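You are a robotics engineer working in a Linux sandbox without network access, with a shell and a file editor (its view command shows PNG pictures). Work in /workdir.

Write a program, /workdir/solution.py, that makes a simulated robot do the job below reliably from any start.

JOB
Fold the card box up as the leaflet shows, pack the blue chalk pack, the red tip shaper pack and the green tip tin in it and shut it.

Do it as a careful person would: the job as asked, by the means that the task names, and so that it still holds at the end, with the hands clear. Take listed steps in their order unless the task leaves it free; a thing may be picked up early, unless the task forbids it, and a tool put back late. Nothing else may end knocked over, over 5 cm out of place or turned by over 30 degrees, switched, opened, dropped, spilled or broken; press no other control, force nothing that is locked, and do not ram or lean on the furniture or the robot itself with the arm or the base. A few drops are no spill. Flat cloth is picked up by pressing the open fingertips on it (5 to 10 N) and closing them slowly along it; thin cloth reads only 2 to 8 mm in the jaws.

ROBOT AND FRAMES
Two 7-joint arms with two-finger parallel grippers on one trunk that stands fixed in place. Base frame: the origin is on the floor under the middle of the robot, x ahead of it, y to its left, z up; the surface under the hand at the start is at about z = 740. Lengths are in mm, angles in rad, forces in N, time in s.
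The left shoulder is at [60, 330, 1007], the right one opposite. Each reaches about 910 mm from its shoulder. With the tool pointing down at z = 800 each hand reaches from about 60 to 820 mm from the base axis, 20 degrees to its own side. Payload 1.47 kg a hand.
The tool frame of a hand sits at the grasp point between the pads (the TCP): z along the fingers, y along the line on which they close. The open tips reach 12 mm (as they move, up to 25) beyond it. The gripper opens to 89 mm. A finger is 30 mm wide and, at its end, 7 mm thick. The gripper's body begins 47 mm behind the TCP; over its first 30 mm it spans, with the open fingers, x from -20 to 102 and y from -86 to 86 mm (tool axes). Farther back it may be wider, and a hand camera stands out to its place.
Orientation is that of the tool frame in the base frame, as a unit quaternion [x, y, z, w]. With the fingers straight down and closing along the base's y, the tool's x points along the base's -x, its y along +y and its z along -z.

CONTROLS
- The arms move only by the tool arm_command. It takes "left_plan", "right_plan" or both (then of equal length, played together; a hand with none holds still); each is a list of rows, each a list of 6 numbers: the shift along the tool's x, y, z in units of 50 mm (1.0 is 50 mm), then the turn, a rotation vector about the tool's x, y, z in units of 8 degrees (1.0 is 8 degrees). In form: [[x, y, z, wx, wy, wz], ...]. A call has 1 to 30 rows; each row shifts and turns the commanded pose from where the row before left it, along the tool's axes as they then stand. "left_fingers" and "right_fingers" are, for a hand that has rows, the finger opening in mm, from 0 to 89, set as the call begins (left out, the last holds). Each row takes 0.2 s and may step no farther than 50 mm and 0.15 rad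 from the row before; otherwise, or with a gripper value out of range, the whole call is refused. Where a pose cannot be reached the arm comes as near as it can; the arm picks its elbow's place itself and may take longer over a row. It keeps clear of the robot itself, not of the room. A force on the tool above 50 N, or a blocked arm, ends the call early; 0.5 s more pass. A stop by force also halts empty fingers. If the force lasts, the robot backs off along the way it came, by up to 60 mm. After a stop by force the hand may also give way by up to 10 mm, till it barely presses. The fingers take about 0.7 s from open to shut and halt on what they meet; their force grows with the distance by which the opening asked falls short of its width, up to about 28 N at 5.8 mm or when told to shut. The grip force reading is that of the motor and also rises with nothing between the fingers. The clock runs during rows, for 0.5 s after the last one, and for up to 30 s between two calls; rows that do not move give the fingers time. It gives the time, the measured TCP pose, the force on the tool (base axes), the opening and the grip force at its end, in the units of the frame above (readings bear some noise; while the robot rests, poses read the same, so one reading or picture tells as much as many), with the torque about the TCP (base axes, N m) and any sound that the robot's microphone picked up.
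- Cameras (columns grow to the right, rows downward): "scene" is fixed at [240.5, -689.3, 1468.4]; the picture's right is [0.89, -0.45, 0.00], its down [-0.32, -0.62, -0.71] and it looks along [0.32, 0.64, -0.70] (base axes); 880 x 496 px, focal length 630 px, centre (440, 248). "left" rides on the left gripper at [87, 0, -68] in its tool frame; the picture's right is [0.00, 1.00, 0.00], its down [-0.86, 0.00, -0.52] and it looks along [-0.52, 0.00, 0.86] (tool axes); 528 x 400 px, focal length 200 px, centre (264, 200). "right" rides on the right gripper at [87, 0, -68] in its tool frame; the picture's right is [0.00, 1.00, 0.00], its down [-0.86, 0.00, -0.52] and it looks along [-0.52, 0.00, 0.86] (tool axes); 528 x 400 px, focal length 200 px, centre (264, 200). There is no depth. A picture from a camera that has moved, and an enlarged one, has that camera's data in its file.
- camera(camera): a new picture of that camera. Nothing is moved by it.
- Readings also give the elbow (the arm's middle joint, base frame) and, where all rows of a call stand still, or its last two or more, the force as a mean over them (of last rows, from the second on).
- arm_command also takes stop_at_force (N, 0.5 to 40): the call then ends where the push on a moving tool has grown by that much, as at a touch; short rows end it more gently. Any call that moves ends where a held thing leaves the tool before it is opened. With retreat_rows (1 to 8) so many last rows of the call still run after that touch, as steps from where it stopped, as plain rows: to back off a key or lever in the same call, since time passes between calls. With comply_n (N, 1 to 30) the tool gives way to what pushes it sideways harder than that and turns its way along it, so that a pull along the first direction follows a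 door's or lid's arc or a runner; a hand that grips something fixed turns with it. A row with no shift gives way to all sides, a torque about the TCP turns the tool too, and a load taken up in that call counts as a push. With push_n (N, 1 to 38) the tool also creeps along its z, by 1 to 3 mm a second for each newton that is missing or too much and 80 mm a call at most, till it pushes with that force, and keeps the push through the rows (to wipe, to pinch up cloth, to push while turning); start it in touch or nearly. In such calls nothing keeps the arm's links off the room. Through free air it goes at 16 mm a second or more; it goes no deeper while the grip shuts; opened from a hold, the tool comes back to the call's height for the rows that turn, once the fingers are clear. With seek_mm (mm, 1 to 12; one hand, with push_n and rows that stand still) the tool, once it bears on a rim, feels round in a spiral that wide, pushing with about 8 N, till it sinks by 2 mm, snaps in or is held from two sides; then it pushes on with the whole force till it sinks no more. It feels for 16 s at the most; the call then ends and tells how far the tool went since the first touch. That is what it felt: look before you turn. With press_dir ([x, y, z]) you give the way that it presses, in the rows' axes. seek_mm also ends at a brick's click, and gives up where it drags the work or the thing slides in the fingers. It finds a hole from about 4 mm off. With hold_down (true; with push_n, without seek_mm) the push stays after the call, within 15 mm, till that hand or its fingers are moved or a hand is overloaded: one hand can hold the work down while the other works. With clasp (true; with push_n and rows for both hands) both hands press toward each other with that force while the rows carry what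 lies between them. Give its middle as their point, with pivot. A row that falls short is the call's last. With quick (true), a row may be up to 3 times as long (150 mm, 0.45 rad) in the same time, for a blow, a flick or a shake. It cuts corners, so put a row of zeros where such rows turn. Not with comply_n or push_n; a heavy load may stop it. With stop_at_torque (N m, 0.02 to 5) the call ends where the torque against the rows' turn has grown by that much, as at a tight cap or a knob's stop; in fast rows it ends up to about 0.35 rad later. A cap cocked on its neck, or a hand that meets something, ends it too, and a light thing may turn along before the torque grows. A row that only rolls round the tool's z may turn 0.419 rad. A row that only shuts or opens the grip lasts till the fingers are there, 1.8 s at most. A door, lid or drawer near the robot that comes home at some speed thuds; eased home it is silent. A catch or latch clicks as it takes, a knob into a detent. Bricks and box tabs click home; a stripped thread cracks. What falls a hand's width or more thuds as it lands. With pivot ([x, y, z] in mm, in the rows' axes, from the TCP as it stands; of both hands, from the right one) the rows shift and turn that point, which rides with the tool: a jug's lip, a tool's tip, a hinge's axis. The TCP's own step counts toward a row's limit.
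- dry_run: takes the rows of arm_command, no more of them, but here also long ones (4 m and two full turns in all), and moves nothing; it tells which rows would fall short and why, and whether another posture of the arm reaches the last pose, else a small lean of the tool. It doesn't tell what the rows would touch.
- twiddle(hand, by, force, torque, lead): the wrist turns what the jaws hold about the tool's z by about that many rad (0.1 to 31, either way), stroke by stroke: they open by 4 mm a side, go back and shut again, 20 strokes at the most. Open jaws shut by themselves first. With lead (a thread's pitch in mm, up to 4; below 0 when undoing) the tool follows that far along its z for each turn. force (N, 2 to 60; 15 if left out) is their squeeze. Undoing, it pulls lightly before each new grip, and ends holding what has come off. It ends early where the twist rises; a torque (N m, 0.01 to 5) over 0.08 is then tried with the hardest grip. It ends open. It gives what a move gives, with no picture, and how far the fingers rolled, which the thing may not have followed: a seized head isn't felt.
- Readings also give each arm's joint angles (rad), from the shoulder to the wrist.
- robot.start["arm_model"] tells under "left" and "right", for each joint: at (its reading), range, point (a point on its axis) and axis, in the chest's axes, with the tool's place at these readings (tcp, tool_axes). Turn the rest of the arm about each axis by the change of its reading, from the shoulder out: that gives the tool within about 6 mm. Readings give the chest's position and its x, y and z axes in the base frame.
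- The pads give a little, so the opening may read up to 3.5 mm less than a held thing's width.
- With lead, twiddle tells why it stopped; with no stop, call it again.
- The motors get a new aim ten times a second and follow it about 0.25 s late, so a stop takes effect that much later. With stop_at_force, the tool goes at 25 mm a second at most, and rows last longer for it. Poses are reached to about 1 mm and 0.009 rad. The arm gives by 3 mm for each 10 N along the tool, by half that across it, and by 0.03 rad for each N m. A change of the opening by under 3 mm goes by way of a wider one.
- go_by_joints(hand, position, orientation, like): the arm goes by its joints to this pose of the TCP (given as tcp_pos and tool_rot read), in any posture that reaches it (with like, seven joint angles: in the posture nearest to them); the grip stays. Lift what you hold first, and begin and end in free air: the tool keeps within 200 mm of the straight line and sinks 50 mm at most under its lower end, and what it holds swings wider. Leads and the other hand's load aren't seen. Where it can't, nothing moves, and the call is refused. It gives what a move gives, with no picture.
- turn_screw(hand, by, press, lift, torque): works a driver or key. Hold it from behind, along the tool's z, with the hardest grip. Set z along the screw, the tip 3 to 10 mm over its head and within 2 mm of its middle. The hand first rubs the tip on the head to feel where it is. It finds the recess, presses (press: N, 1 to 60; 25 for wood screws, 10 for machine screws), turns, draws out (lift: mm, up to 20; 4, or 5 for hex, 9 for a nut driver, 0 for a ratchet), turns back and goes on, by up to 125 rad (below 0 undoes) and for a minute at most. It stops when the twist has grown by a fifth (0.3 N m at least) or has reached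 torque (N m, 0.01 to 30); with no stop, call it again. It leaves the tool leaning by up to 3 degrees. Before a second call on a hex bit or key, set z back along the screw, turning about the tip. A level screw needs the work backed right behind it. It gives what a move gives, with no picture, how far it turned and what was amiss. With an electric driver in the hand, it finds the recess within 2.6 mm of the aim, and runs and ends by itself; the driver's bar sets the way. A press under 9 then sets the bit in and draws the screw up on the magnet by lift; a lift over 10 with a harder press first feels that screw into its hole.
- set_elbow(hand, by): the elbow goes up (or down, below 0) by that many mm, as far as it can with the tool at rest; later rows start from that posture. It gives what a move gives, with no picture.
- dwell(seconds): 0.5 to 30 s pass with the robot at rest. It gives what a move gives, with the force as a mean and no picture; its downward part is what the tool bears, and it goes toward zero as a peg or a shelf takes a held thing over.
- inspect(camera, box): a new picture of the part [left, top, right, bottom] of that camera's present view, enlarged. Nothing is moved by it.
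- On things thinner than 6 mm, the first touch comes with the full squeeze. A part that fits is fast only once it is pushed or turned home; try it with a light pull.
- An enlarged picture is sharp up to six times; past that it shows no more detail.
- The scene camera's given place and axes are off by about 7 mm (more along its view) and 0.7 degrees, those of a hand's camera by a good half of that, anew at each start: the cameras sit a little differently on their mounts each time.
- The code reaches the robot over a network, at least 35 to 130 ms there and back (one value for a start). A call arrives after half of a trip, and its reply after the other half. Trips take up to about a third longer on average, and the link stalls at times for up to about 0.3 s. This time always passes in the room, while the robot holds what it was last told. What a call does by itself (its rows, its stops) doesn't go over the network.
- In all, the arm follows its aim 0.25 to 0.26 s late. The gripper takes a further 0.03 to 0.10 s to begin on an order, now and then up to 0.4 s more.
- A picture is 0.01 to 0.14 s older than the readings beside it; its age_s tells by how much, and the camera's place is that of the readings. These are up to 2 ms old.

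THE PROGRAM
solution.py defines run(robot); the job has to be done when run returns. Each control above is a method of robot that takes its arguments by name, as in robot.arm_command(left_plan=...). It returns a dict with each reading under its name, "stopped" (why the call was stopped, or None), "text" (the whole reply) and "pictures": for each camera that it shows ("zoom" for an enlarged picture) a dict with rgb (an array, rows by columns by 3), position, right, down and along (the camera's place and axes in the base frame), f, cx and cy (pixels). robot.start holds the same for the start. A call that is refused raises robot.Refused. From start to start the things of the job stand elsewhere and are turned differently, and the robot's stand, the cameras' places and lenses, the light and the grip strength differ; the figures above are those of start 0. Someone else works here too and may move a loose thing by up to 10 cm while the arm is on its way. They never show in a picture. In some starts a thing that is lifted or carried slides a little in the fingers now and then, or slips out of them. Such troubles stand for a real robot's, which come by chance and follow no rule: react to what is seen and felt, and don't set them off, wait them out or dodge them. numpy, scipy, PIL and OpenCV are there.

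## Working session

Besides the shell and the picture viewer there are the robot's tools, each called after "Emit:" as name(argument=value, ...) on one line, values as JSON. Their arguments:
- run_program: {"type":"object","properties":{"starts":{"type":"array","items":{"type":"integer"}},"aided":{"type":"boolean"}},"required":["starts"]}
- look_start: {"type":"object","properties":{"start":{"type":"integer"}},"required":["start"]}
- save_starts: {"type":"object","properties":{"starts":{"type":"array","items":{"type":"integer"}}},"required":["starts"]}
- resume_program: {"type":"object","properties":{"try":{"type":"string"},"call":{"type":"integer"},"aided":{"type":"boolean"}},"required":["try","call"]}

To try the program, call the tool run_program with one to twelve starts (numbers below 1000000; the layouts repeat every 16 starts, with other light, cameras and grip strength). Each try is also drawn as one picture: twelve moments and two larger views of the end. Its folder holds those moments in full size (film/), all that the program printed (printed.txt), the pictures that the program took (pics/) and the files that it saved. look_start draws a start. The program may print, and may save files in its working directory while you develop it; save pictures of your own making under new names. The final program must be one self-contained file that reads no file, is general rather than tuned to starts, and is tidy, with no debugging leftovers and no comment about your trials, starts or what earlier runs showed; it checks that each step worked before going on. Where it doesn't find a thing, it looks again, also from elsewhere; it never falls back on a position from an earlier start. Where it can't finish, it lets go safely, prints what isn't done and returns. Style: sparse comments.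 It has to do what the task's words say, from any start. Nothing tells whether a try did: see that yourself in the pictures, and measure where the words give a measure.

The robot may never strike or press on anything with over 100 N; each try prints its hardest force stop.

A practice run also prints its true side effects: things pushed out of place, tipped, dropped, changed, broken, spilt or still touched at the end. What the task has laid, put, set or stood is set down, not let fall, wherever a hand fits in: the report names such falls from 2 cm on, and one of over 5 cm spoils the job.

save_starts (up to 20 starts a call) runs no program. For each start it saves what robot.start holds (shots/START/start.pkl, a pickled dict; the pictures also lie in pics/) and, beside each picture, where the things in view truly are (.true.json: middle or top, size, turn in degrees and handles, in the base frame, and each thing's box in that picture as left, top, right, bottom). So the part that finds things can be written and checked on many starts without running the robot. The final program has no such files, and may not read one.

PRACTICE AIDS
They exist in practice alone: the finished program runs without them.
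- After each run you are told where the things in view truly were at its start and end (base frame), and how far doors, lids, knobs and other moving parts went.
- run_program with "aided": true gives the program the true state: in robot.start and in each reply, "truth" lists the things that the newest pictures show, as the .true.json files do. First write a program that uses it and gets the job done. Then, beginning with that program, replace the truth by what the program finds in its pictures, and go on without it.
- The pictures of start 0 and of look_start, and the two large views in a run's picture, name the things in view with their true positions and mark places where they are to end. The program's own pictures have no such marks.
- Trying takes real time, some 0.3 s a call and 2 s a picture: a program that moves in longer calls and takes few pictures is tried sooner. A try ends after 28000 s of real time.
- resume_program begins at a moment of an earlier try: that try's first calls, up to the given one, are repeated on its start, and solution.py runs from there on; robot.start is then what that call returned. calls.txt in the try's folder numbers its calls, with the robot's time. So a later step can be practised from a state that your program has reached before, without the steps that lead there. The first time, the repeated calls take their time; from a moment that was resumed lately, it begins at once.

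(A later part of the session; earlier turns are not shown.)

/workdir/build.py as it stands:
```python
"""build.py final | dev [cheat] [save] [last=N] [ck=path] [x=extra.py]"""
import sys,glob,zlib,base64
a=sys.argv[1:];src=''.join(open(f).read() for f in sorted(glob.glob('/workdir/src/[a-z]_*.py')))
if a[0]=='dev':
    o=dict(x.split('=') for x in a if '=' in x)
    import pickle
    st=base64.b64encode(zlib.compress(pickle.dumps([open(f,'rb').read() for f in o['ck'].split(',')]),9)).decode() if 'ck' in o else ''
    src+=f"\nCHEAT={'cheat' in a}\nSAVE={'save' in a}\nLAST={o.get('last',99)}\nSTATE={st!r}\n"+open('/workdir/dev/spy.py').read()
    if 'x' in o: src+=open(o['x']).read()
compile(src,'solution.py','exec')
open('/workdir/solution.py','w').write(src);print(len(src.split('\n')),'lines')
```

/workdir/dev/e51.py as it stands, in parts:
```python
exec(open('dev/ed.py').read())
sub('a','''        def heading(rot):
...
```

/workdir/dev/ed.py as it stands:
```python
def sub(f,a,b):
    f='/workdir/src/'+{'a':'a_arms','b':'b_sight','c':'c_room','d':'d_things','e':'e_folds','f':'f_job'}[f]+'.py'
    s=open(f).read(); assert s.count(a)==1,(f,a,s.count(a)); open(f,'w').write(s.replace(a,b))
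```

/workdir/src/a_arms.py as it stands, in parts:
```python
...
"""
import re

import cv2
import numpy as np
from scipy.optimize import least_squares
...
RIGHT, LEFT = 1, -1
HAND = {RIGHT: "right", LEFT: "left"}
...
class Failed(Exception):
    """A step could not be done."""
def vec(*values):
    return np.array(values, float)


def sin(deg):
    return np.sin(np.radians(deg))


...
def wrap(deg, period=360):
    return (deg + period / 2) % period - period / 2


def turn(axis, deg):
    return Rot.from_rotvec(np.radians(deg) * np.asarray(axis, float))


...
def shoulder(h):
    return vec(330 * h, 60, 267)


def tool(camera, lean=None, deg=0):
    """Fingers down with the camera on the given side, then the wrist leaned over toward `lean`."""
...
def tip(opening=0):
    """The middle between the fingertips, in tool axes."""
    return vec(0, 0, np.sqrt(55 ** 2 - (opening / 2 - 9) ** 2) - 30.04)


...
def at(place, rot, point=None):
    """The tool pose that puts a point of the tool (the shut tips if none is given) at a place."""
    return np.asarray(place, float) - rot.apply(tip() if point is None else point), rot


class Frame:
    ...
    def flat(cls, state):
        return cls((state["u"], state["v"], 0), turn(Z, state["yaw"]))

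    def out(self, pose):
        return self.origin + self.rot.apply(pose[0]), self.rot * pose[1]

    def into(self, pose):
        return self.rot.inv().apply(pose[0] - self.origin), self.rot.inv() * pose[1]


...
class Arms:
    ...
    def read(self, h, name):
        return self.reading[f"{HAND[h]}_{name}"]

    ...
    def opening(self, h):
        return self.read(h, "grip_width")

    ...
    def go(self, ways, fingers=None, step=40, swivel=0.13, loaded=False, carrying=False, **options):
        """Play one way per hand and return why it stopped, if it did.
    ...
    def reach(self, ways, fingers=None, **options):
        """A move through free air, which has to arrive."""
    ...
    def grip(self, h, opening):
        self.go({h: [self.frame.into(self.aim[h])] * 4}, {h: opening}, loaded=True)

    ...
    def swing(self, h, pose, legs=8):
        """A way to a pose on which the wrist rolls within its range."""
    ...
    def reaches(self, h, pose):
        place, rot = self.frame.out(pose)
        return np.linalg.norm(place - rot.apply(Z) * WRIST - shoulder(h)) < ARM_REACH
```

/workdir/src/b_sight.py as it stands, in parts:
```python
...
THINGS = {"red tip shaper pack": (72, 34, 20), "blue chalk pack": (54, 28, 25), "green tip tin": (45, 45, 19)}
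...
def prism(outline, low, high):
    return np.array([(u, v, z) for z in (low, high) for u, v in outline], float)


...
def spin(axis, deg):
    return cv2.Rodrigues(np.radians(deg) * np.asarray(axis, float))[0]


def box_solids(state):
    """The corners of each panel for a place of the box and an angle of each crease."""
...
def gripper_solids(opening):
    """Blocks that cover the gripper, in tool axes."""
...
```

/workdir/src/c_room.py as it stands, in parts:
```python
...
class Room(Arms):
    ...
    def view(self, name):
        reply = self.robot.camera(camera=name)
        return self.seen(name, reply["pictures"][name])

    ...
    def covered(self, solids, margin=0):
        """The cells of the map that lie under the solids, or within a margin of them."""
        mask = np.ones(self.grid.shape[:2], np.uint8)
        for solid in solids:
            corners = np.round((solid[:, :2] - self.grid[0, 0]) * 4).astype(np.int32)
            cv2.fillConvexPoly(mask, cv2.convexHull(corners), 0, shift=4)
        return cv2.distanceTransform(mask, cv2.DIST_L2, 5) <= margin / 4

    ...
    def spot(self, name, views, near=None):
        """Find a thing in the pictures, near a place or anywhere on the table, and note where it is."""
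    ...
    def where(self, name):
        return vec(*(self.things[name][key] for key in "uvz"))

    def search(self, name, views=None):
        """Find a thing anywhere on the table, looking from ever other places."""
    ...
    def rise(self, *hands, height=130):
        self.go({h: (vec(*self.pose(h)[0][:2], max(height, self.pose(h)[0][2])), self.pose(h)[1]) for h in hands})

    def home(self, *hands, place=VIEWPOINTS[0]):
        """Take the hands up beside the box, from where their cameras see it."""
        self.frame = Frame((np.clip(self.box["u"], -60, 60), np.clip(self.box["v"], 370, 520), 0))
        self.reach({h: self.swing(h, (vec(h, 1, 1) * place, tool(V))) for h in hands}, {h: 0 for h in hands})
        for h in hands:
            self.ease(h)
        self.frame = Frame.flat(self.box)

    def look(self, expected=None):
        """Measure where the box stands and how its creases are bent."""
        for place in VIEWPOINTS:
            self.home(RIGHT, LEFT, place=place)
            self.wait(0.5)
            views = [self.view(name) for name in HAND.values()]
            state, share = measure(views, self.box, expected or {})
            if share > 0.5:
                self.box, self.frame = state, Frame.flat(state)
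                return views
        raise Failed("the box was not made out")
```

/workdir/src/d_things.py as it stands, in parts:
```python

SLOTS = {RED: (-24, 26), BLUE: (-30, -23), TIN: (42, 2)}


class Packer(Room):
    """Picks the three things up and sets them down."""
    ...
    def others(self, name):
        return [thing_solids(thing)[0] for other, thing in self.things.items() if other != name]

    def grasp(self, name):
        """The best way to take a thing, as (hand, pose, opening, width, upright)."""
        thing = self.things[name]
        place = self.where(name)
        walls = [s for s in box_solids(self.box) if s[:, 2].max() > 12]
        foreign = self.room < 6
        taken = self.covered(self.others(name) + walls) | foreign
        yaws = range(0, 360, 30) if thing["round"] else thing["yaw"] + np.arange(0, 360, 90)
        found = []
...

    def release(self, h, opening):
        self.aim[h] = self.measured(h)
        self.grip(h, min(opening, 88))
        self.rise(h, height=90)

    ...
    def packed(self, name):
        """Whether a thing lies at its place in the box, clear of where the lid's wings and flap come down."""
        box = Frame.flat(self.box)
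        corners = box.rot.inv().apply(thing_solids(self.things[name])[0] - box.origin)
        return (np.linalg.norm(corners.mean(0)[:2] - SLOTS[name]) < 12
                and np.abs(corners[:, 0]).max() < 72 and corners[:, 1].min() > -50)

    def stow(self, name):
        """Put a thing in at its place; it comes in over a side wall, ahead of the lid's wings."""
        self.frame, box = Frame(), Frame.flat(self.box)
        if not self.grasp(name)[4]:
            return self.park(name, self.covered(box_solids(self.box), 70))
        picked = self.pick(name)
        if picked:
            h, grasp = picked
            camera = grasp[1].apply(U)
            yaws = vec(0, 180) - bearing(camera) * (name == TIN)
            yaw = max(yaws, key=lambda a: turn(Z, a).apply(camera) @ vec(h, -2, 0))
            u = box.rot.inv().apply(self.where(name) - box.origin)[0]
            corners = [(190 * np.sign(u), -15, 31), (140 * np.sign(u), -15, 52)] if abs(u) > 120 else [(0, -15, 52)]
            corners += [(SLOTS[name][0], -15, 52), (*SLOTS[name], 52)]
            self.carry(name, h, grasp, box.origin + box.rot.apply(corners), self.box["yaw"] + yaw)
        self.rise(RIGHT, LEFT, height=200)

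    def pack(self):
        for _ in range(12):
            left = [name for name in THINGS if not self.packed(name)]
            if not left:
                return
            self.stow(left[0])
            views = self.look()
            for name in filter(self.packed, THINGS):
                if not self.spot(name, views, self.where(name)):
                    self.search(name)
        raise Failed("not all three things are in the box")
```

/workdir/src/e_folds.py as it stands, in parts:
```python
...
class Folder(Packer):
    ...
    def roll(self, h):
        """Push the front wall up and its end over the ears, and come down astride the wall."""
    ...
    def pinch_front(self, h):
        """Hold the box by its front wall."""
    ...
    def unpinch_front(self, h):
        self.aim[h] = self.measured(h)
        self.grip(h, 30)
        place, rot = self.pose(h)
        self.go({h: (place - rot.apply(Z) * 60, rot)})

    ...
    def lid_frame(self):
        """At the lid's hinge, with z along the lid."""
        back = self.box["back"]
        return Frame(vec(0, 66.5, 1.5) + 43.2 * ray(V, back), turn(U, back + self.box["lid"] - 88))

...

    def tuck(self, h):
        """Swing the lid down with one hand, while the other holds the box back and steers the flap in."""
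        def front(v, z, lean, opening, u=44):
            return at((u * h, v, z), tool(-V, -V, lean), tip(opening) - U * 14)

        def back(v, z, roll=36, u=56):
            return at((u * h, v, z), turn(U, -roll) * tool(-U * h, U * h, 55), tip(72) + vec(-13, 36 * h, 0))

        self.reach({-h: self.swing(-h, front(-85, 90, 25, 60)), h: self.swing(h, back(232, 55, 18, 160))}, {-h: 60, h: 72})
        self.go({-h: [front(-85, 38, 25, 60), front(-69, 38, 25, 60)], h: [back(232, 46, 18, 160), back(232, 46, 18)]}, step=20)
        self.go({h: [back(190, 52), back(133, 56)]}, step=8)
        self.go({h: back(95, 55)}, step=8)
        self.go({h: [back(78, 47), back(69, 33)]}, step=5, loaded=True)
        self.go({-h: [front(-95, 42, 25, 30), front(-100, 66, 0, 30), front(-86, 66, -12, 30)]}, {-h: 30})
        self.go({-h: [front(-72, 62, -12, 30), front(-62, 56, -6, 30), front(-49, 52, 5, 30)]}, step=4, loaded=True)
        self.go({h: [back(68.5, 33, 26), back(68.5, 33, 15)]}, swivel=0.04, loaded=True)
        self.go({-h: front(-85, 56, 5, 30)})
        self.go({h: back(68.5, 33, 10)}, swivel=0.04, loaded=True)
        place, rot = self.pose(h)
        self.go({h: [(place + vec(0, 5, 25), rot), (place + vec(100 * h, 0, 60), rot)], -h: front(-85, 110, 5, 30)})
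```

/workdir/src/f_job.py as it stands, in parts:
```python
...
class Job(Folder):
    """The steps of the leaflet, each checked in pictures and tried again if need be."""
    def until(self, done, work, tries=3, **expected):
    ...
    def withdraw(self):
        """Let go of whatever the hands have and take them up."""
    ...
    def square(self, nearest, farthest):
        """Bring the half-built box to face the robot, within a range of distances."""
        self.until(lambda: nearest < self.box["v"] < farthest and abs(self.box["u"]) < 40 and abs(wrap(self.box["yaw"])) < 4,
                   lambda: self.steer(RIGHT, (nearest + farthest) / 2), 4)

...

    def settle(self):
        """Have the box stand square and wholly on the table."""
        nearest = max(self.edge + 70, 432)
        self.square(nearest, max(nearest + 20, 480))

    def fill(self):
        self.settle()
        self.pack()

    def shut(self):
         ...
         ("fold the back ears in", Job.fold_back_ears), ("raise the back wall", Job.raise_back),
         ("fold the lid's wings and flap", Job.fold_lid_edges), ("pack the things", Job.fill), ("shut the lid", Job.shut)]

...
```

```bash
cd /workdir; cp -r src dev/src_052; cat > dev/e52.py <<'EOF'
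exec(open('dev/ed.py').read())
sub('e','''    def tuck(self, h):
''','''    def trim(self, h):
        """Take a curled wing between the fingers and turn it back till it is only just past square."""
        rot = turn(Z, -6 * h) * tool(V, -V, 55)

        def on(back):
            return self.lid_frame().out(at(vec(80 * h, -18, 72) - rot.apply(Z) * back, rot))

        self.reach({h: self.swing(h, on(70))}, {h: 32})
        self.reach({h: on(0)})
        self.grip(h, 0)
        if not 1.5 < self.opening(h) < 7:
            raise Failed("a wing is not between the fingers")
        self.grip(h, 24)
        self.go({h: on(70)})
        self.box[HAND[h] + " wing"] = 96

    def tuck(self, h):
''')
sub('f','''    def settle(self):
''','''    def square_wings(self):
        def work():
            self.pinch_front(-h)
            self.trim(h)
            self.home(h)
            self.unpinch_front(-h)

        self.box.update({"right wing": 103, "left wing": 103})
        for h, name in HAND.items():
            self.until(lambda: self.box[name + " wing"] < 100, work)

    def settle(self):
''')
sub('f','''    def fill(self):
        self.settle()
        self.pack()
''','''    def pack(self):
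        for _ in range(14):
            self.settle()
            left = [name for name in THINGS if not self.packed(name)]
            if not left:
                return
            try:
                self.stow(left[0])
            except Failed:
                self.withdraw()
            views = self.look()
            for name in filter(self.packed, THINGS):
                if not self.spot(name, views, self.where(name)):
                    self.search(name)
        raise Failed("not all three things are in the box")
''')
sub('f','''Job.fold_lid_edges), ("pack the things", Job.fill), ("shut the lid", Job.shut)]''','''Job.fold_lid_edges), ("square the wings", Job.square_wings),
         ("pack the things", Job.pack), ("shut the lid", Job.shut)]''')
s=open('src/d_things.py').read(); s=s[:s.index('\n    def pack(self):')]; open('src/d_things.py','w').write(s)
sub('d','''    def stow(self, name):
''','''    def look(self, expected=None):
        """What is packed goes along with the box."""
        before, inside = self.box, list(filter(self.packed, THINGS))
        views = super().look(expected)
        for name in inside:
            (u, v, _), _ = self.frame.out(Frame.flat(before).into((self.where(name), tool(V))))
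            self.things[name].update(u=u, v=v, yaw=self.things[name]["yaw"] + self.box["yaw"] - before["yaw"])
        return views

    def stow(self, name):
''')
EOF
python3 dev/e52.py; python3 build.py dev save; tail -22 src/d_things.py; cat dev/sum.sh
```

```text
1557 lines
        views = super().look(expected)
        for name in inside:
            (u, v, _), _ = self.frame.out(Frame.flat(before).into((self.where(name), tool(V))))
            self.things[name].update(u=u, v=v, yaw=self.things[name]["yaw"] + self.box["yaw"] - before["yaw"])
        return views

    def stow(self, name):
        """Put a thing in at its place; it comes in over a side wall, ahead of the lid's wings."""
        self.frame, box = Frame(), Frame.flat(self.box)
        if not self.grasp(name)[4]:
            return self.park(name, self.covered(box_solids(self.box), 70))
        picked = self.pick(name)
        if picked:
            h, grasp = picked
            camera = grasp[1].apply(U)
            yaws = vec(0, 180) - bearing(camera) * (name == TIN)
            yaw = max(yaws, key=lambda a: turn(Z, a).apply(camera) @ vec(h, -2, 0))
            u = box.rot.inv().apply(self.where(name) - box.origin)[0]
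            corners = [(190 * np.sign(u), -15, 31), (140 * np.sign(u), -15, 52)] if abs(u) > 120 else [(0, -15, 52)]
            corners += [(SLOTS[name][0], -15, 52), (*SLOTS[name], 52)]
            self.carry(name, h, grasp, box.origin + box.rot.apply(corners), self.box["yaw"] + yaw)
        self.rise(RIGHT, LEFT, height=200)
#!/bin/bash
# sum.sh RUN : one line per try: calls per step, hard stops
for d in /workdir/runs/$1_start*; do echo -n "$(basename $d): "; awk '/^STEP/{if(s!="")printf "%s:%d ",s,n; s=$2;n=0} /^LOOK/{n++} END{printf "%s:%d",s,n}' $d/log.txt; echo -n " | hard: "; grep "passed its limit\|REFUSED\|block" $d/log.txt | awk '{printf "%s/%s ",$1,$3}' | sed 's/<[a-z_]*://g'; echo; done
```

Emit:
run_program(starts=[123,124,126,127,117,128], aided=true)

```text
start 123: the program ran to its end; ended at 864 s after 426 calls; force stops 0; side effects: none; picture: runs/053_start123/film.png
truly, at the start (base frame, mm): card box middle [529.0, 9.0, 741.0], turned -78.0 degrees; blue chalk pack middle [512.0, 270.0, 752.0], turned -150.0 degrees; card box inside top [530.0, 9.0, 743.0], turned -78.0 degrees; red tip shaper pack middle [631.0, 246.0, 750.0], turned -20.0 degrees; green tip tin middle [673.0, -188.0, 749.0], turned 111.0 degrees; card box right front ear middle [462.0, -115.0, 741.0], turned to -0.0 degrees (shut 90.0, open 0.0); card box right side middle [551.0, -97.0, 741.0], turned to 0.0 degrees (shut 90.0, open 0.0); card box front wall middle [442.0, -9.0, 741.0], turned to -0.0 degrees (shut 90.0, open 0.0); card box wall top middle [418.0, -14.0, 741.0], turned to -0.0 degrees (shut 90.0, open 0.0); card box inner wall middle [394.0, -19.0, 741.0], turned to 0.0 degrees (shut 90.0, open 0.0); card box right back ear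 middle [637.0, -79.0, 741.0], turned to 0.0 degrees (shut 90.0, open 0.0); card box back wall middle [615.0, 27.0, 741.0], turned to -0.0 degrees (shut 90.0, open 0.0); card box left front ear middle [418.0, 96.0, 741.0], turned to -0.0 degrees (shut 90.0, open 0.0); card box left side middle [507.0, 115.0, 741.0], turned to 0.0 degrees (shut 90.0, open 0.0); card box right lid wing middle [719.0, -52.0, 741.0], turned to 0.0 degrees (shut 90.0, open 0.0); card box lid middle [696.0, 44.0, 741.0], turned to -0.0 degrees (shut 90.0, open 0.0)
truly, at the end (base frame, mm): card box inside top [453.0, 5.0, 743.0], turned -89.0 degrees; card box left lid wing middle [455.0, 86.0, 768.0], turned to 95.7 degrees (shut 90.0, open 0.0); card box right lid wing middle [457.0, -75.0, 768.0], turned to 97.0 degrees (shut 90.0, open 0.0); card box right side middle [453.0, -81.0, 763.0], turned to 90.1 degrees (shut 90.0, open 0.0); card box left side middle [451.0, 91.0, 763.0], turned to 91.6 degrees (shut 90.0, open 0.0); card box right back ear middle [516.0, -56.0, 763.0], turned to 89.3 degrees (shut 90.0, open 0.0); card box lid middle [459.0, 5.0, 784.0], turned to 93.4 degrees (shut 90.0, open 0.0); card box back wall middle [519.0, 6.0, 763.0], turned to 87.1 degrees (shut 90.0, open 0.0); card box wall top middle [388.0, 4.0, 785.0], turned to 82.2 degrees (shut 90.0, open 0.0); card box inner wall middle [392.0, 4.0, 764.0], turned to 96.8 degrees (shut 90.0, open 0.0); card box front wall middle [385.0, 4.0, 763.0], turned to 89.4 degrees (shut 90.0, open 0.0); screw-on tip middle [536.0, -425.0, 755.0], turned -90.0 degrees; cracked ferrule middle [583.0, -425.0, 759.0], turned -90.0 degrees; tip parts board middle [558.0, -450.0, 747.0], turned -90.0 degrees; brass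 collar middle [536.0, -475.0, 753.0], turned -90.0 degrees; new ferrule middle [583.0, -475.0, 759.0], turned -90.0 degrees
truly, parts that move: card box right front ear turns from 90 (shut) to 0 (open) degrees: -0 at the start, -78.9 to 145.3 on the way, 89.5 at the end; card box right side turns from 90 (shut) to 0 (open) degrees: 0 at the start, 0 to 160.8 on the way, 90.1 at the end; card box front wall turns from 90 (shut) to 0 (open) degrees: -0 at the start, -0.2 to 90.7 on the way, 89.4 at the end; card box wall top turns from 90 (shut) to 0 (open) degrees: -0 at the start, -0 to 98.5 on the way, 82.2 at the end; card box inner wall turns from 90 (shut) to 0 (open) degrees: 0 at the start, 0 to 110.3 on the way, 96.8 at the end; card box right back ear turns from 90 (shut) to 0 (open) degrees: 0 at the start, -78.9 to 145.7 on the way, 89.3 at the end; card box back wall turns from 90 (shut) to 0 (open) degrees: -0 at the start, -1.2 to 90.6 on the way, 87.1 at the end; card box left front ear turns from 90 (shut) to 0 (open) degrees: -0 at the start, -78.9 to 149.7 on the way, 89.6 at the end
end step 11 calls 426 t 863s real 1330s

start 124: the program ran to its end; ended at 935 s after 495 calls; force stops 0; side effects: none; picture: runs/053_start124/film.png
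truly, at the start (base frame, mm): card box middle [390.0, 30.0, 741.0], turned -95.0 degrees; blue chalk pack middle [337.0, 241.0, 752.0], turned 83.0 degrees; card box inside top [392.0, 30.0, 743.0], turned -95.0 degrees; red tip shaper pack middle [619.0, 190.0, 750.0], turned 16.0 degrees; green tip tin middle [412.0, -214.0, 749.0], turned 47.0 degrees; card box right back ear middle [467.0, -86.0, 741.0], turned to 0.0 degrees (shut 90.0, open 0.0); card box right side middle [380.0, -78.0, 741.0], turned to 0.0 degrees (shut 90.0, open 0.0); card box right lid wing middle [554.0, -84.0, 741.0], turned to 0.0 degrees (shut 90.0, open 0.0); card box right front ear middle [290.0, -69.0, 741.0], turned to -0.0 degrees (shut 90.0, open 0.0); card box back wall middle [478.0, 22.0, 741.0], turned to -0.0 degrees (shut 90.0, open 0.0); card box lid middle [561.0, 14.0, 741.0], turned to -0.0 degrees (shut 90.0, open 0.0); card box left side middle [400.0, 138.0, 741.0], turned to 0.0 degrees (shut 90.0, open 0.0); card box left front ear middle [311.0, 146.0, 741.0], turned to -0.0 degrees (shut 90.0, open 0.0); card box front wall middle [302.0, 38.0, 741.0], turned to -0.0 degrees (shut 90.0, open 0.0); card box left back ear middle [488.0, 129.0, 741.0], turned to 0.0 degrees (shut 90.0, open 0.0); card box wall top middle [278.0, 40.0, 741.0], turned to -0.0 degrees (shut 90.0, open 0.0)
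truly, at the end (base frame, mm): card box inside top [451.0, 12.0, 743.0], turned -92.0 degrees; card box right lid wing middle [451.0, -68.0, 769.0], turned to 95.7 degrees (shut 90.0, open 0.0); card box left lid wing middle [456.0, 91.0, 770.0], turned to 101.5 degrees (shut 90.0, open 0.0); card box left side middle [452.0, 98.0, 763.0], turned to 91.5 degrees (shut 90.0, open 0.0); card box right side middle [446.0, -74.0, 763.0], turned to 91.6 degrees (shut 90.0, open 0.0); card box lid middle [456.0, 12.0, 785.0], turned to 92.2 degrees (shut 90.0, open 0.0); card box back wall middle [517.0, 10.0, 763.0], turned to 87.0 degrees (shut 90.0, open 0.0); card box wall top middle [386.0, 14.0, 785.0], turned to 82.6 degrees (shut 90.0, open 0.0); card box lid flap middle [394.0, 14.0, 769.0], turned to 87.1 degrees (shut 90.0, open 0.0); card box inner wall middle [389.0, 14.0, 764.0], turned to 96.4 degrees (shut 90.0, open 0.0); card box front wall middle [382.0, 14.0, 763.0], turned to 89.4 degrees (shut 90.0, open 0.0); cracked ferrule middle [483.0, -475.0, 759.0], turned -90.0 degrees; screw-on tip middle [436.0, -475.0, 755.0], turned -90.0 degrees; box leaflet middle [833.0, -17.0, 873.0], turned -90.0 degrees; tip parts board middle [458.0, -500.0, 747.0], turned -90.0 degrees; new ferrule middle [483.0, -525.0, 759.0], turned -90.0 degrees
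truly, parts that move: card box right back ear turns from 90 (shut) to 0 (open) degrees: 0 at the start, -78.9 to 150.5 on the way, 89.4 at the end; card box right side turns from 90 (shut) to 0 (open) degrees: 0 at the start, -0.1 to 160.8 on the way, 91.6 at the end; card box right lid wing turns from 90 (shut) to 0 (open) degrees: 0 at the start, 0 to 172 on the way, 95.7 at the end; card box right front ear turns from 90 (shut) to 0 (open) degrees: -0 at the start, -78.9 to 150.3 on the way, 89.6 at the end; card box back wall turns from 90 (shut) to 0 (open) degrees: -0 at the start, -1.2 to 90.6 on the way, 87 at the end; card box lid turns from 90 (shut) to 0 (open) degrees: -0 at the start, -0.3 to 92.2 on the way, 92.2 at the end; card box left side turns from 90 (shut) to 0 (open) degrees: 0 at the start, 0 to 160.6 on the way, 91.5 at the end; card box left front ear turns from 90 (shut) to 0 (open) degrees: -0 at the start, -78.8 to 149.7 on the way, 89.6 at the end
end step 11 calls 495 t 935s real 1380s

start 126: the program ran to its end; ended at 892 s after 459 calls; force stops 0; side effects: none; picture: runs/053_start126/film.png
truly, at the start (base frame, mm): card box middle [613.0, -32.0, 741.0], turned -86.0 degrees; blue chalk pack middle [677.0, 196.0, 752.0], turned -4.0 degrees; card box inside top [614.0, -32.0, 743.0], turned -86.0 degrees; red tip shaper pack middle [511.0, 206.0, 750.0], turned 64.0 degrees; green tip tin middle [521.0, -265.0, 749.0], turned 164.0 degrees; card box right front ear middle [530.0, -146.0, 741.0], turned to -0.0 degrees (shut 90.0, open 0.0); card box right side middle [620.0, -140.0, 741.0], turned to 0.0 degrees (shut 90.0, open 0.0); card box inner wall middle [475.0, -41.0, 741.0], turned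 to 0.0 degrees (shut 90.0, open 0.0); card box wall top middle [500.0, -39.0, 741.0], turned to -0.0 degrees (shut 90.0, open 0.0); card box front wall middle [525.0, -38.0, 741.0], turned to -0.0 degrees (shut 90.0, open 0.0); card box left front ear middle [515.0, 70.0, 741.0], turned to -0.0 degrees (shut 90.0, open 0.0); screw-on tip middle [586.0, -425.0, 755.0], turned -90.0 degrees; card box left side middle [605.0, 76.0, 741.0], turned to 0.0 degrees (shut 90.0, open 0.0); card box right back ear middle [707.0, -133.0, 741.0], turned to 0.0 degrees (shut 90.0, open 0.0); cracked ferrule middle [633.0, -425.0, 759.0], turned -90.0 degrees; tip parts board middle [608.0, -450.0, 747.0], turned -90.0 degrees
truly, at the end (base frame, mm): card box middle [476.0, -17.0, 741.0], turned -88.0 degrees; card box right lid wing middle [483.0, -97.0, 773.0], turned to 95.5 degrees (shut 90.0, open 0.0); card box left lid wing middle [476.0, 64.0, 773.0], turned to 95.6 degrees (shut 90.0, open 0.0); card box right side middle [479.0, -102.0, 763.0], turned to 91.4 degrees (shut 90.0, open 0.0); card box left side middle [472.0, 69.0, 763.0], turned to 91.6 degrees (shut 90.0, open 0.0); card box lid middle [483.0, -16.0, 788.0], turned to 89.6 degrees (shut 90.0, open 0.0); card box back wall middle [544.0, -14.0, 763.0], turned to 86.7 degrees (shut 90.0, open 0.0); card box wall top middle [412.0, -19.0, 785.0], turned to 81.0 degrees (shut 90.0, open 0.0); card box inner wall middle [416.0, -19.0, 764.0], turned to 97.9 degrees (shut 90.0, open 0.0); card box front wall middle [409.0, -19.0, 763.0], turned to 89.4 degrees (shut 90.0, open 0.0); screw-on tip middle [586.0, -425.0, 755.0], turned -90.0 degrees; cracked ferrule middle [633.0, -425.0, 759.0], turned -90.0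 degrees; tip parts board middle [608.0, -450.0, 747.0], turned -90.0 degrees; brass collar middle [586.0, -475.0, 753.0], turned -90.0 degrees; new ferrule middle [633.0, -475.0, 759.0], turned -90.0 degrees
truly, parts that move: card box right front ear turns from 90 (shut) to 0 (open) degrees: -0 at the start, -78.9 to 152.3 on the way, 89.6 at the end; card box right side turns from 90 (shut) to 0 (open) degrees: 0 at the start, 0 to 160.8 on the way, 91.4 at the end; card box inner wall turns from 90 (shut) to 0 (open) degrees: 0 at the start, 0 to 113.3 on the way, 97.9 at the end; card box wall top turns from 90 (shut) to 0 (open) degrees: -0 at the start, -0 to 98.9 on the way, 81 at the end; card box front wall turns from 90 (shut) to 0 (open) degrees: -0 at the start, -0.2 to 90.8 on the way, 89.4 at the end; card box left front ear turns from 90 (shut) to 0 (open) degrees: -0 at the start, -78.9 to 151 on the way, 89.6 at the end; card box left side turns from 90 (shut) to 0 (open) degrees: 0 at the start, 0 to 160.8 on the way, 91.6 at the end; card box right back ear turns from 90 (shut) to 0 (open) degrees: 0 at the start, -78.9 to 152.6 on the way, 89.4 at the end
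end step 11 calls 459 t 892s real 1368s

start 127: the program ran to its end; ended at 900 s after 440 calls; force stops 0; side effects: none; picture: runs/053_start127/film.png
truly, at the start (base frame, mm): card box middle [605.0, -47.0, 741.0], turned -123.0 degrees; blue chalk pack middle [678.0, 207.0, 752.0], turned -57.0 degrees; card box inside top [607.0, -48.0, 743.0], turned -123.0 degrees; red tip shaper pack middle [486.0, 151.0, 750.0], turned -148.0 degrees; green tip tin middle [650.0, -307.0, 749.0], turned 116.0 degrees; card box right side middle [546.0, -137.0, 741.0], turned to 0.0 degrees (shut 90.0, open 0.0); card box right back ear middle [620.0, -185.0, 741.0], turned to 0.0 degrees (shut 90.0, open 0.0); card box right front ear middle [471.0, -88.0, 741.0], turned to -0.0 degrees (shut 90.0, open 0.0); card box right lid wing middle [698.0, -224.0, 741.0], turned to 0.0 degrees (shut 90.0, open 0.0); screw-on tip middle [586.0, -475.0, 755.0], turned -90.0 degrees; card box back wall middle [679.0, -95.0, 741.0], turned to -0.0 degrees (shut 90.0, open 0.0); cracked ferrule middle [633.0, -475.0, 759.0], turned -90.0 degrees; card box inner wall middle [490.0, 28.0, 741.0], turned to 0.0 degrees (shut 90.0, open 0.0); card box front wall middle [531.0, 1.0, 741.0], turned to -0.0 degrees (shut 90.0, open 0.0); card box wall top middle [510.0, 15.0, 741.0], turned to -0.0 degrees (shut 90.0, open 0.0); card box left front ear middle [588.0, 93.0, 741.0], turned to -0.0 degrees (shut 90.0, open 0.0)
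truly, at the end (base frame, mm): card box middle [478.0, -7.0, 741.0], turned -88.0 degrees; card box inside top [479.0, -7.0, 743.0], turned -88.0 degrees; card box right lid wing middle [484.0, -87.0, 769.0], turned to 96.5 degrees (shut 90.0, open 0.0); card box left lid wing middle [480.0, 73.0, 769.0], turned to 96.3 degrees (shut 90.0, open 0.0); card box right side middle [480.0, -94.0, 763.0], turned to 90.0 degrees (shut 90.0, open 0.0); card box left side middle [475.0, 79.0, 763.0], turned to 91.4 degrees (shut 90.0, open 0.0); card box right back ear middle [543.0, -67.0, 763.0], turned to 89.3 degrees (shut 90.0, open 0.0); card box lid middle [485.0, -7.0, 785.0], turned to 92.3 degrees (shut 90.0, open 0.0); card box back wall middle [545.0, -5.0, 763.0], turned to 87.0 degrees (shut 90.0, open 0.0); card box wall top middle [414.0, -9.0, 785.0], turned to 82.4 degrees (shut 90.0, open 0.0); card box lid flap middle [422.0, -9.0, 769.0], turned to 87.0 degrees (shut 90.0, open 0.0); card box inner wall middle [418.0, -9.0, 764.0], turned to 96.6 degrees (shut 90.0, open 0.0); card box front wall middle [411.0, -9.0, 763.0], turned to 89.4 degrees (shut 90.0, open 0.0); screw-on tip middle [586.0, -475.0, 755.0], turned -90.0 degrees; cracked ferrule middle [633.0, -475.0, 759.0], turned -90.0 degrees; tip parts board middle [608.0, -500.0, 747.0], turned -90.0 degrees
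truly, parts that move: card box right side turns from 90 (shut) to 0 (open) degrees: 0 at the start, 0 to 160.8 on the way, 90 at the end; card box right back ear turns from 90 (shut) to 0 (open) degrees: 0 at the start, -78.9 to 146.2 on the way, 89.3 at the end; card box right front ear turns from 90 (shut) to 0 (open) degrees: -0 at the start, -78.9 to 147.3 on the way, 89.5 at the end; card box right lid wing turns from 90 (shut) to 0 (open) degrees: 0 at the start, 0 to 172 on the way, 96.5 at the end; card box back wall turns from 90 (shut) to 0 (open) degrees: -0 at the start, -1.2 to 90.6 on the way, 87 at the end; card box inner wall turns from 90 (shut) to 0 (open) degrees: 0 at the start, 0 to 111.5 on the way, 96.6 at the end; card box front wall turns from 90 (shut) to 0 (open) degrees: -0 at the start, -0.2 to 90.7 on the way, 89.4 at the end; card box wall top turns from 90 (shut) to 0 (open) degrees: -0 at the start, -0 to 98.3 on the way, 82.4 at the end
end step 11 calls 440 t 899s real 1371s

start 117: the program ran to its end; ended at 871 s after 456 calls; force stops 0; side effects: none; picture: runs/053_start117/film.png
truly, at the start (base frame, mm): card box middle [532.0, -31.0, 741.0], turned -111.0 degrees; blue chalk pack middle [534.0, 220.0, 752.0], turned -111.0 degrees; card box inside top [534.0, -31.0, 743.0], turned -111.0 degrees; red tip shaper pack middle [737.0, 153.0, 750.0], turned -128.0 degrees; green tip tin middle [572.0, -231.0, 749.0], turned -48.0 degrees; card box left front ear middle [487.0, 103.0, 741.0], turned to -0.0 degrees (shut 90.0, open 0.0); card box right front ear middle [409.0, -99.0, 741.0], turned to -0.0 degrees (shut 90.0, open 0.0); card box right side middle [493.0, -132.0, 741.0], turned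 to 0.0 degrees (shut 90.0, open 0.0); card box left side middle [571.0, 70.0, 741.0], turned to 0.0 degrees (shut 90.0, open 0.0); card box inner wall middle [404.0, 19.0, 741.0], turned to -0.0 degrees (shut 90.0, open 0.0); card box wall top middle [427.0, 10.0, 741.0], turned to -0.0 degrees (shut 90.0, open 0.0); card box front wall middle [450.0, 1.0, 741.0], turned to -0.0 degrees (shut 90.0, open 0.0); card box right back ear middle [575.0, -163.0, 741.0], turned to 0.0 degrees (shut 90.0, open 0.0); card box left back ear middle [653.0, 38.0, 741.0], turned to 0.0 degrees (shut 90.0, open 0.0); card box right lid wing middle [659.0, -185.0, 741.0], turned to 0.0 degrees (shut 90.0, open 0.0); card box back wall middle [614.0, -63.0, 741.0], turned to -0.0 degrees (shut 90.0, open 0.0)
truly, at the end (base frame, mm): card box right lid wing middle [483.0, -67.0, 770.0], turned to 96.1 degrees (shut 90.0, open 0.0); card box left lid wing middle [480.0, 94.0, 770.0], turned to 95.0 degrees (shut 90.0, open 0.0); card box right side middle [479.0, -73.0, 763.0], turned to 89.9 degrees (shut 90.0, open 0.0); card box left side middle [475.0, 100.0, 763.0], turned to 89.9 degrees (shut 90.0, open 0.0); card box left back ear middle [539.0, 77.0, 763.0], turned to 89.3 degrees (shut 90.0, open 0.0); card box right back ear middle [542.0, -47.0, 763.0], turned to 89.3 degrees (shut 90.0, open 0.0); card box lid middle [484.0, 14.0, 786.0], turned to 91.4 degrees (shut 90.0, open 0.0); card box back wall middle [545.0, 15.0, 763.0], turned to 86.9 degrees (shut 90.0, open 0.0); card box wall top middle [414.0, 12.0, 785.0], turned to 81.8 degrees (shut 90.0, open 0.0); card box lid flap middle [422.0, 12.0, 771.0], turned to 87.8 degrees (shut 90.0, open 0.0); card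 box inner wall middle [417.0, 12.0, 764.0], turned to 97.2 degrees (shut 90.0, open 0.0); card box front wall middle [410.0, 12.0, 763.0], turned to 89.4 degrees (shut 90.0, open 0.0); screw-on tip middle [586.0, -475.0, 755.0], turned -90.0 degrees; cracked ferrule middle [633.0, -475.0, 759.0], turned -90.0 degrees; tip parts board middle [608.0, -500.0, 747.0], turned -90.0 degrees; new ferrule middle [633.0, -525.0, 759.0], turned -90.0 degrees
truly, parts that move: card box left front ear turns from 90 (shut) to 0 (open) degrees: -0 at the start, -78.9 to 146.9 on the way, 89.5 at the end; card box right front ear turns from 90 (shut) to 0 (open) degrees: -0 at the start, -78.9 to 147.7 on the way, 89.5 at the end; card box right side turns from 90 (shut) to 0 (open) degrees: 0 at the start, -0.1 to 160.8 on the way, 89.9 at the end; card box left side turns from 90 (shut) to 0 (open) degrees: 0 at the start, 0 to 160.7 on the way, 89.9 at the end; card box inner wall turns from 90 (shut) to 0 (open) degrees: -0 at the start, -0 to 110.9 on the way, 97.2 at the end; card box wall top turns from 90 (shut) to 0 (open) degrees: -0 at the start, -0 to 97.6 on the way, 81.8 at the end; card box front wall turns from 90 (shut) to 0 (open) degrees: -0 at the start, -0.3 to 90.7 on the way, 89.4 at the end; card box right back ear turns from 90 (shut) to 0 (open) degrees: 0 at the start, -78.9 to 152.3 on the way, 89.3 at the end
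end step 11 calls 456 t 871s real 1318s

start 128: the program ran to its end; ended at 918 s after 493 calls; force stops 0; side effects: none; picture: runs/053_start128/film.png
truly, at the start (base frame, mm): card box middle [521.0, -88.0, 741.0], turned 36.0 degrees; blue chalk pack middle [609.0, 143.0, 752.0], turned 163.0 degrees; card box inside top [520.0, -86.0, 743.0], turned 36.0 degrees; red tip shaper pack middle [686.0, 60.0, 750.0], turned -17.0 degrees; green tip tin middle [413.0, -307.0, 749.0], turned -142.0 degrees; card box right lid wing middle [498.0, 111.0, 741.0], turned to 0.0 degrees (shut 90.0, open 0.0); card box lid flap middle [374.0, 114.0, 741.0], turned to 0.0 degrees (shut 90.0, open 0.0); card box lid middle [420.0, 51.0, 741.0], turned to -0.0 degrees (shut 90.0, open 0.0); card box right back ear middle [557.0, 47.0, 741.0], turned to 0.0 degrees (shut 90.0, open 0.0); card box back wall middle [469.0, -16.0, 741.0], turned to -0.0 degrees (shut 90.0, open 0.0); card box left side middle [434.0, -151.0, 741.0], turned to 0.0 degrees (shut 90.0, open 0.0); card box left front ear middle [487.0, -224.0, 741.0], turned to -0.0 degrees (shut 90.0, open 0.0); card box left lid wing middle [339.0, -5.0, 741.0], turned to 0.0 degrees (shut 90.0, open 0.0); card box left back ear middle [382.0, -81.0, 741.0], turned to 0.0 degrees (shut 90.0, open 0.0); card box front wall middle [573.0, -159.0, 741.0], turned to -0.0 degrees (shut 90.0, open 0.0); card box right side middle [609.0, -24.0, 741.0], turned to 0.0 degrees (shut 90.0, open 0.0)
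truly, at the end (base frame, mm): card box inside top [458.0, -17.0, 743.0], turned -89.0 degrees; card box right lid wing middle [462.0, -97.0, 769.0], turned to 96.5 degrees (shut 90.0, open 0.0); card box left lid wing middle [459.0, 64.0, 769.0], turned to 95.9 degrees (shut 90.0, open 0.0); card box right side middle [458.0, -103.0, 763.0], turned to 90.0 degrees (shut 90.0, open 0.0); card box left side middle [454.0, 69.0, 763.0], turned to 91.1 degrees (shut 90.0, open 0.0); card box right back ear middle [521.0, -78.0, 763.0], turned to 89.3 degrees (shut 90.0, open 0.0); card box lid middle [463.0, -17.0, 785.0], turned to 92.5 degrees (shut 90.0, open 0.0); card box back wall middle [524.0, -15.0, 763.0], turned to 87.0 degrees (shut 90.0, open 0.0); card box wall top middle [393.0, -18.0, 785.0], turned to 82.4 degrees (shut 90.0, open 0.0); card box lid flap middle [401.0, -18.0, 768.0], turned to 86.8 degrees (shut 90.0, open 0.0); card box inner wall middle [396.0, -18.0, 764.0], turned to 96.6 degrees (shut 90.0, open 0.0); card box front wall middle [389.0, -18.0, 763.0], turned to 89.4 degrees (shut 90.0, open 0.0); screw-on tip middle [536.0, -525.0, 755.0], turned -90.0 degrees; cracked ferrule middle [583.0, -525.0, 759.0], turned -90.0 degrees; tip parts board middle [558.0, -550.0, 747.0], turned -90.0 degrees
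truly, parts that move: card box right lid wing turns from 90 (shut) to 0 (open) degrees: 0 at the start, -0.3 to 172 on the way, 96.5 at the end; card box lid flap turns from 90 (shut) to 0 (open) degrees: 0 at the start, 0 to 106.2 on the way, 86.8 at the end; card box lid turns from 90 (shut) to 0 (open) degrees: -0 at the start, -0.3 to 92.5 on the way, 92.5 at the end; card box right back ear turns from 90 (shut) to 0 (open) degrees: 0 at the start, -78.9 to 148.6 on the way, 89.3 at the end; card box back wall turns from 90 (shut) to 0 (open) degrees: -0 at the start, -1.2 to 90.6 on the way, 87 at the end; card box left side turns from 90 (shut) to 0 (open) degrees: 0 at the start, 0 to 160.8 on the way, 91.1 at the end; card box left front ear turns from 90 (shut) to 0 (open) degrees: -0 at the start, -78.9 to 151 on the way, 89.6 at the end; card box left lid wing turns from 90 (shut) to 0 (open) degrees: 0 at the start, -0.1 to 172 on the way, 95.9 at the end
end step 11 calls 493 t 918s real 1449s
```

```bash
cd /workdir; dev/sum.sh 053; sed -n '/^STEP 9/,/^STEP 10/p' runs/053_start124/log.txt | grep -E "trim|LOOK" | cut -c1-130;  sed -n '/^STEP 10/,$p' runs/053_start124/log.txt | grep -E "THING|LOOK|STOP|STEP|grip<|LW=|RW=" | cut -c1-140 | sed 's/changed by as much.*|/|/'
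```

```text
053_start117: 0:0 1:2 2:2 3:2 4:2 5:2 6:2 7:1 8:3 9:2 10:4 11:1 | hard: 
053_start123: 0:0 1:2 2:2 3:2 4:2 5:1 6:2 7:1 8:3 9:2 10:3 11:1 | hard: 
053_start124: 0:0 1:2 2:2 3:2 4:2 5:2 6:2 7:1 8:3 9:2 10:4 11:1 | hard: 
053_start126: 0:0 1:1 2:2 3:2 4:2 5:2 6:2 7:1 8:3 9:2 10:4 11:1 | hard: 
053_start127: 0:0 1:3 2:2 3:2 4:2 5:2 6:2 7:1 8:3 9:2 10:4 11:1 | hard: 
053_start128: 0:0 1:4 2:2 3:2 4:2 5:1 6:2 7:1 8:2 9:2 10:4 11:1 | hard: 
365 721s trim<square_wings: R(72,68,184) F(0,-0,-0) w32 | b(2,1,-0)
366 722s trim<square_wings: R(79,100,126) F(-1,-0,0) w32 | b(2,2,-0)
367 724s grip<trim: R(80,99,125) F(-1,-0,1) w2 | RW=96 b(2,1,-0)
368 726s grip<trim: R(80,99,125) F(0,0,0) w24 | b(2,1,-0)
369 727s trim<square_wings: R(70,67,187) F(0,1,-0) w24 | b(2,2,-0)
LOOK 377 0.98 (-13,450,0) err(-0.3,0.3,0.1) LFE=98/90 0.7s
383 750s trim<square_wings: L(-73,69,185) F(-0,-0,0) w32 | b(-1,1,-0)
384 752s trim<square_wings: L(-78,101,125) F(0,-0,-2) w32 | b(-1,1,1)
385 754s grip<trim: L(-78,101,125) F(-2,2,0) w3 | LW=96 b(0,1,-0)
386 755s grip<trim: L(-78,101,125) F(-0,-0,-0) w24 | b(-1,1,1)
387 756s trim<square_wings: L(-72,72,186) F(0,1,0) w24 | b(-1,1,1)
LOOK 396 0.98 (-14,450,0) err(0.2,-0.5,0.4) LFE=98/90 0.6s
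STEP 10 pack the things
THING 400 red  n=1 (-220,616,106)  err(-0.5,-2.0,0)
404 780s grip<pick: L(-222,616,28) F(-0,0,-0) w0 | b(-0,1,-0)
405 782s grip<release: L(-222,616,28) F(1,-1,-0) w64 | b(-0,1,-0)
LOOK 412 0.98 (-14,451,0) err(0.4,-0.4,0.4) LFE=98/90 0.7s
THING 416 red  n=1 (-148,550,107)  err(1.5,-1.5,1)
419 798s pick<stow: L(-149,550,100) F(1,1,1) w64 | BW=42 LW=99 b(1,-1,-0)
THING 420 red  n=1 (-151,552,106)  err(-1.0,-0.5,0)
421 799s pick<stow: L(-152,552,72) F(0,0,-0) w64 | BW=39 LW=101 b(1,-1,-1,t2)
423 804s grip<pick: L(-151,550,30) F(-0,-0,0) w34 | b(1,1,-3)
427 816s lower<carry: L(-36,477,33) F(1,-0,-0) w34 STOP row 15 (left hand): | b(2,2,-3)
428 817s grip<release: L(-35,477,33) F(-0,0,1) w43 | b(2,2,-3)
LOOK 435 0.99 (-12,453,-3) err(-0.3,-0.1,-0.5) LFE=98/90 0.7s
THING 435 red  n=2 (-40,476,2)  err(-0.5,-1.0,1)
THING 440 blue n=1 (-242,338,-7)  err(-1.5,1.0,0)
443 838s grip<pick: L(-243,337,28) F(1,1,1) w28 | b(0,0,0)
448 854s lower<carry: L(-45,432,31) F(-0,1,0) w28 STOP row 15 (left hand): | b(0,0,0)
449 855s grip<release: L(-45,432,31) F(-0,-0,1) w37 | b(0,0,0)
LOOK 455 0.99 (-12,453,-4) err(-0.2,-0.4,-0.6) LFE=98/90 0.5s
THING 455 red  n=2 (-38,480,-4)  err(-1.0,-2.5,0)
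THING 455 blue n=2 (-49,428,-1)  err(-1.0,-3.5,2)
THING 461 gree n=1 (216,413,0)  err(2.0,1.0,0)
465 877s grip<pick: R(216,414,28) F(-1,0,0) w44 | b(0,0,1)
470 891s lower<carry: R(29,455,31) F(1,0,0) w44 STOP row 15 (right hand): | b(0,0,1)
471 892s grip<release: R(29,454,31) F(-0,0,1) w53 | b(0,0,1)
LOOK 478 0.99 (-12,453,-4) err(-0.5,-0.3,-0.6) LFE=98/90 0.4s
THING 478 red  n=2 (-37,481,-4)  err(0.0,-2.0,0)
THING 478 blue n=2 (-49,430,-2)  err(-1.0,-2.5,1)
THING 478 gree n=2 (31,455,0)  err(0.6,0.0,0)
STEP 11 shut the lid
LOOK 495 1.00 (-12,449,-2) err(-0.3,-0.5,0.0) LFE=98/90 BW=88/87 LID=90/92 FL=46/87 1.6s
```

```bash
cd /workdir; cp -r src dev/src_053; cat > dev/e53.py <<'EOF'
exec(open('dev/ed.py').read())
sub('a','''import re

''','''import re
from collections import namedtuple

''')
s=open('src/d_things.py').read()
a=s.index('    def grasp(self, name):'); b=s.index('    def release(self, h, opening):')
s=s[:a]+'''    def touches(self, pose, opening):
        """At how many points the gripper would meet the box's raised panels on its way down to a pose."""
        raised = [solid for solid in box_solids(self.box) if solid[:, 2].max() > 12]
        if not raised:
            return 0
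        points = np.concatenate([np.linspace(solid, np.roll(solid, 1, 0), 8).reshape(-1, 3) for solid in raised])
        points = pose[1].inv().apply(points - pose[0])
        return sum(((points[:, :2] > block.min(0)[:2]).all(1) & (points < block.max(0)).all(1)).sum()
                   for block in gripper_solids(opening) + [CAMERA_BLOCK])

    def grasp(self, name):
        """The best way to take a thing."""
        thing, place = self.things[name], self.where(name)
        foreign = self.room < 6
        taken = self.covered(self.others(name)) | foreign
        yaws = range(0, 360, 30) if thing["round"] else thing["yaw"] + np.arange(0, 360, 90)
        found = []
        for yaw in yaws:
            camera = turn(Z, yaw).apply(U)
            width = thing["size"][1 if abs(wrap(yaw - thing["yaw"], 180)) < 45 else 0]
            for spare in (30, 20, 12):
                opening = min(width + spare, 88)
                fingers = [prism([(x, y * s) for x in (-17, 17) for y in (opening / 2, opening / 2 + 11)], 0, 0)
                           @ spin(Z, yaw).T + place for s in (1, -1)]
                clash = (self.covered(fingers) & taken).sum() + (self.covered(fingers, 30) & foreign).sum() / 10
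                for h in HAND:
                    home = (shoulder(h) - place) * (1, 1, 0)
                    facing = camera @ home / np.linalg.norm(home)
                    for lean in (0, 12, 24):
                        rot = tool(camera, camera * np.sign(facing or 1), lean)
                        pose = at(place + Z * (4 + 14 * sin(lean)), rot, tip(width))
                        if facing < 0.8 and all(self.reaches(h, (pose[0] + Z * up, rot)) for up in (0, 70)):
                            touches = self.touches(pose, opening)
                            cost = (10 * clash + 100 * (touches > 0) + 3 * touches + width - spare / 4 + 5 * lean + 8 * facing
                                    - 0.2 * h * place[0] + 6 * abs(camera[1]) * thing["round"])
                            found.append(Grasp(cost, h, pose, opening, width, lean, touches > 0 and not self.inside(name)))
                            break
        if not found:
            raise Failed(f"the {name} is out of reach")
        return min(found, key=lambda grasp: grasp.cost)

    def pick(self, name, must=False):
        """Take a thing; returns the hand and the hand's pose in the thing's frame, or None."""
        self.frame = Frame()
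        for _ in range(4):
            plan = self.grasp(name)
            h, (place, rot) = plan.hand, plan.pose
            if plan.cramped and not must:
                return None
            self.rise(RIGHT, LEFT, height=200)
            self.reach({h: self.swing(h, (vec(*place[:2], 200), rot)),
                        -h: self.swing(-h, (vec(-320 * h, 400, 220), tool(V)))}, {h: plan.opening})
            self.reach({h: (place + Z * 70, rot)})
            if not self.spot(name, [self.view(HAND[h])], self.where(name)):
                self.rise(h, height=200)
                self.search(name)
                continue
            _, hand, pose, opening, width, _, _ = self.grasp(name)
            if hand == h and np.linalg.norm(pose[0] - place) < 15 and (pose[1] * rot.inv()).magnitude() < 0.6:
                break
        else:
            return None
        self.reach({h: (pose[0] + Z * 45, pose[1])}, {h: opening})
        if self.go({h: pose}, step=6, stop_at_force=4):
            self.go({h: (self.pose(h)[0] + Z * 4, pose[1])})
        self.grip(h, 0)
        if abs(self.opening(h) + 1 - width) < 5:
            return h, Frame(self.where(name), turn(Z, self.things[name]["yaw"])).into(pose)
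        self.release(h, opening)
        return None

'''+s[b:]
open('src/d_things.py','w').write(s)
sub('d','''TIN: (42, 2)}
''','''TIN: (42, 2)}
CAMERA_BLOCK = prism([(-62, -32), (112, 32)], -120, -45)
Grasp = namedtuple("Grasp", "cost hand pose opening width lean cramped")
''')
EOF
python3 dev/e53.py; sed -n '/def release/,$p' src/d_things.py | head -5
```

```text
    def release(self, h, opening):
        self.aim[h] = self.measured(h)
        self.grip(h, min(opening, 88))
        self.rise(h, height=90)
```

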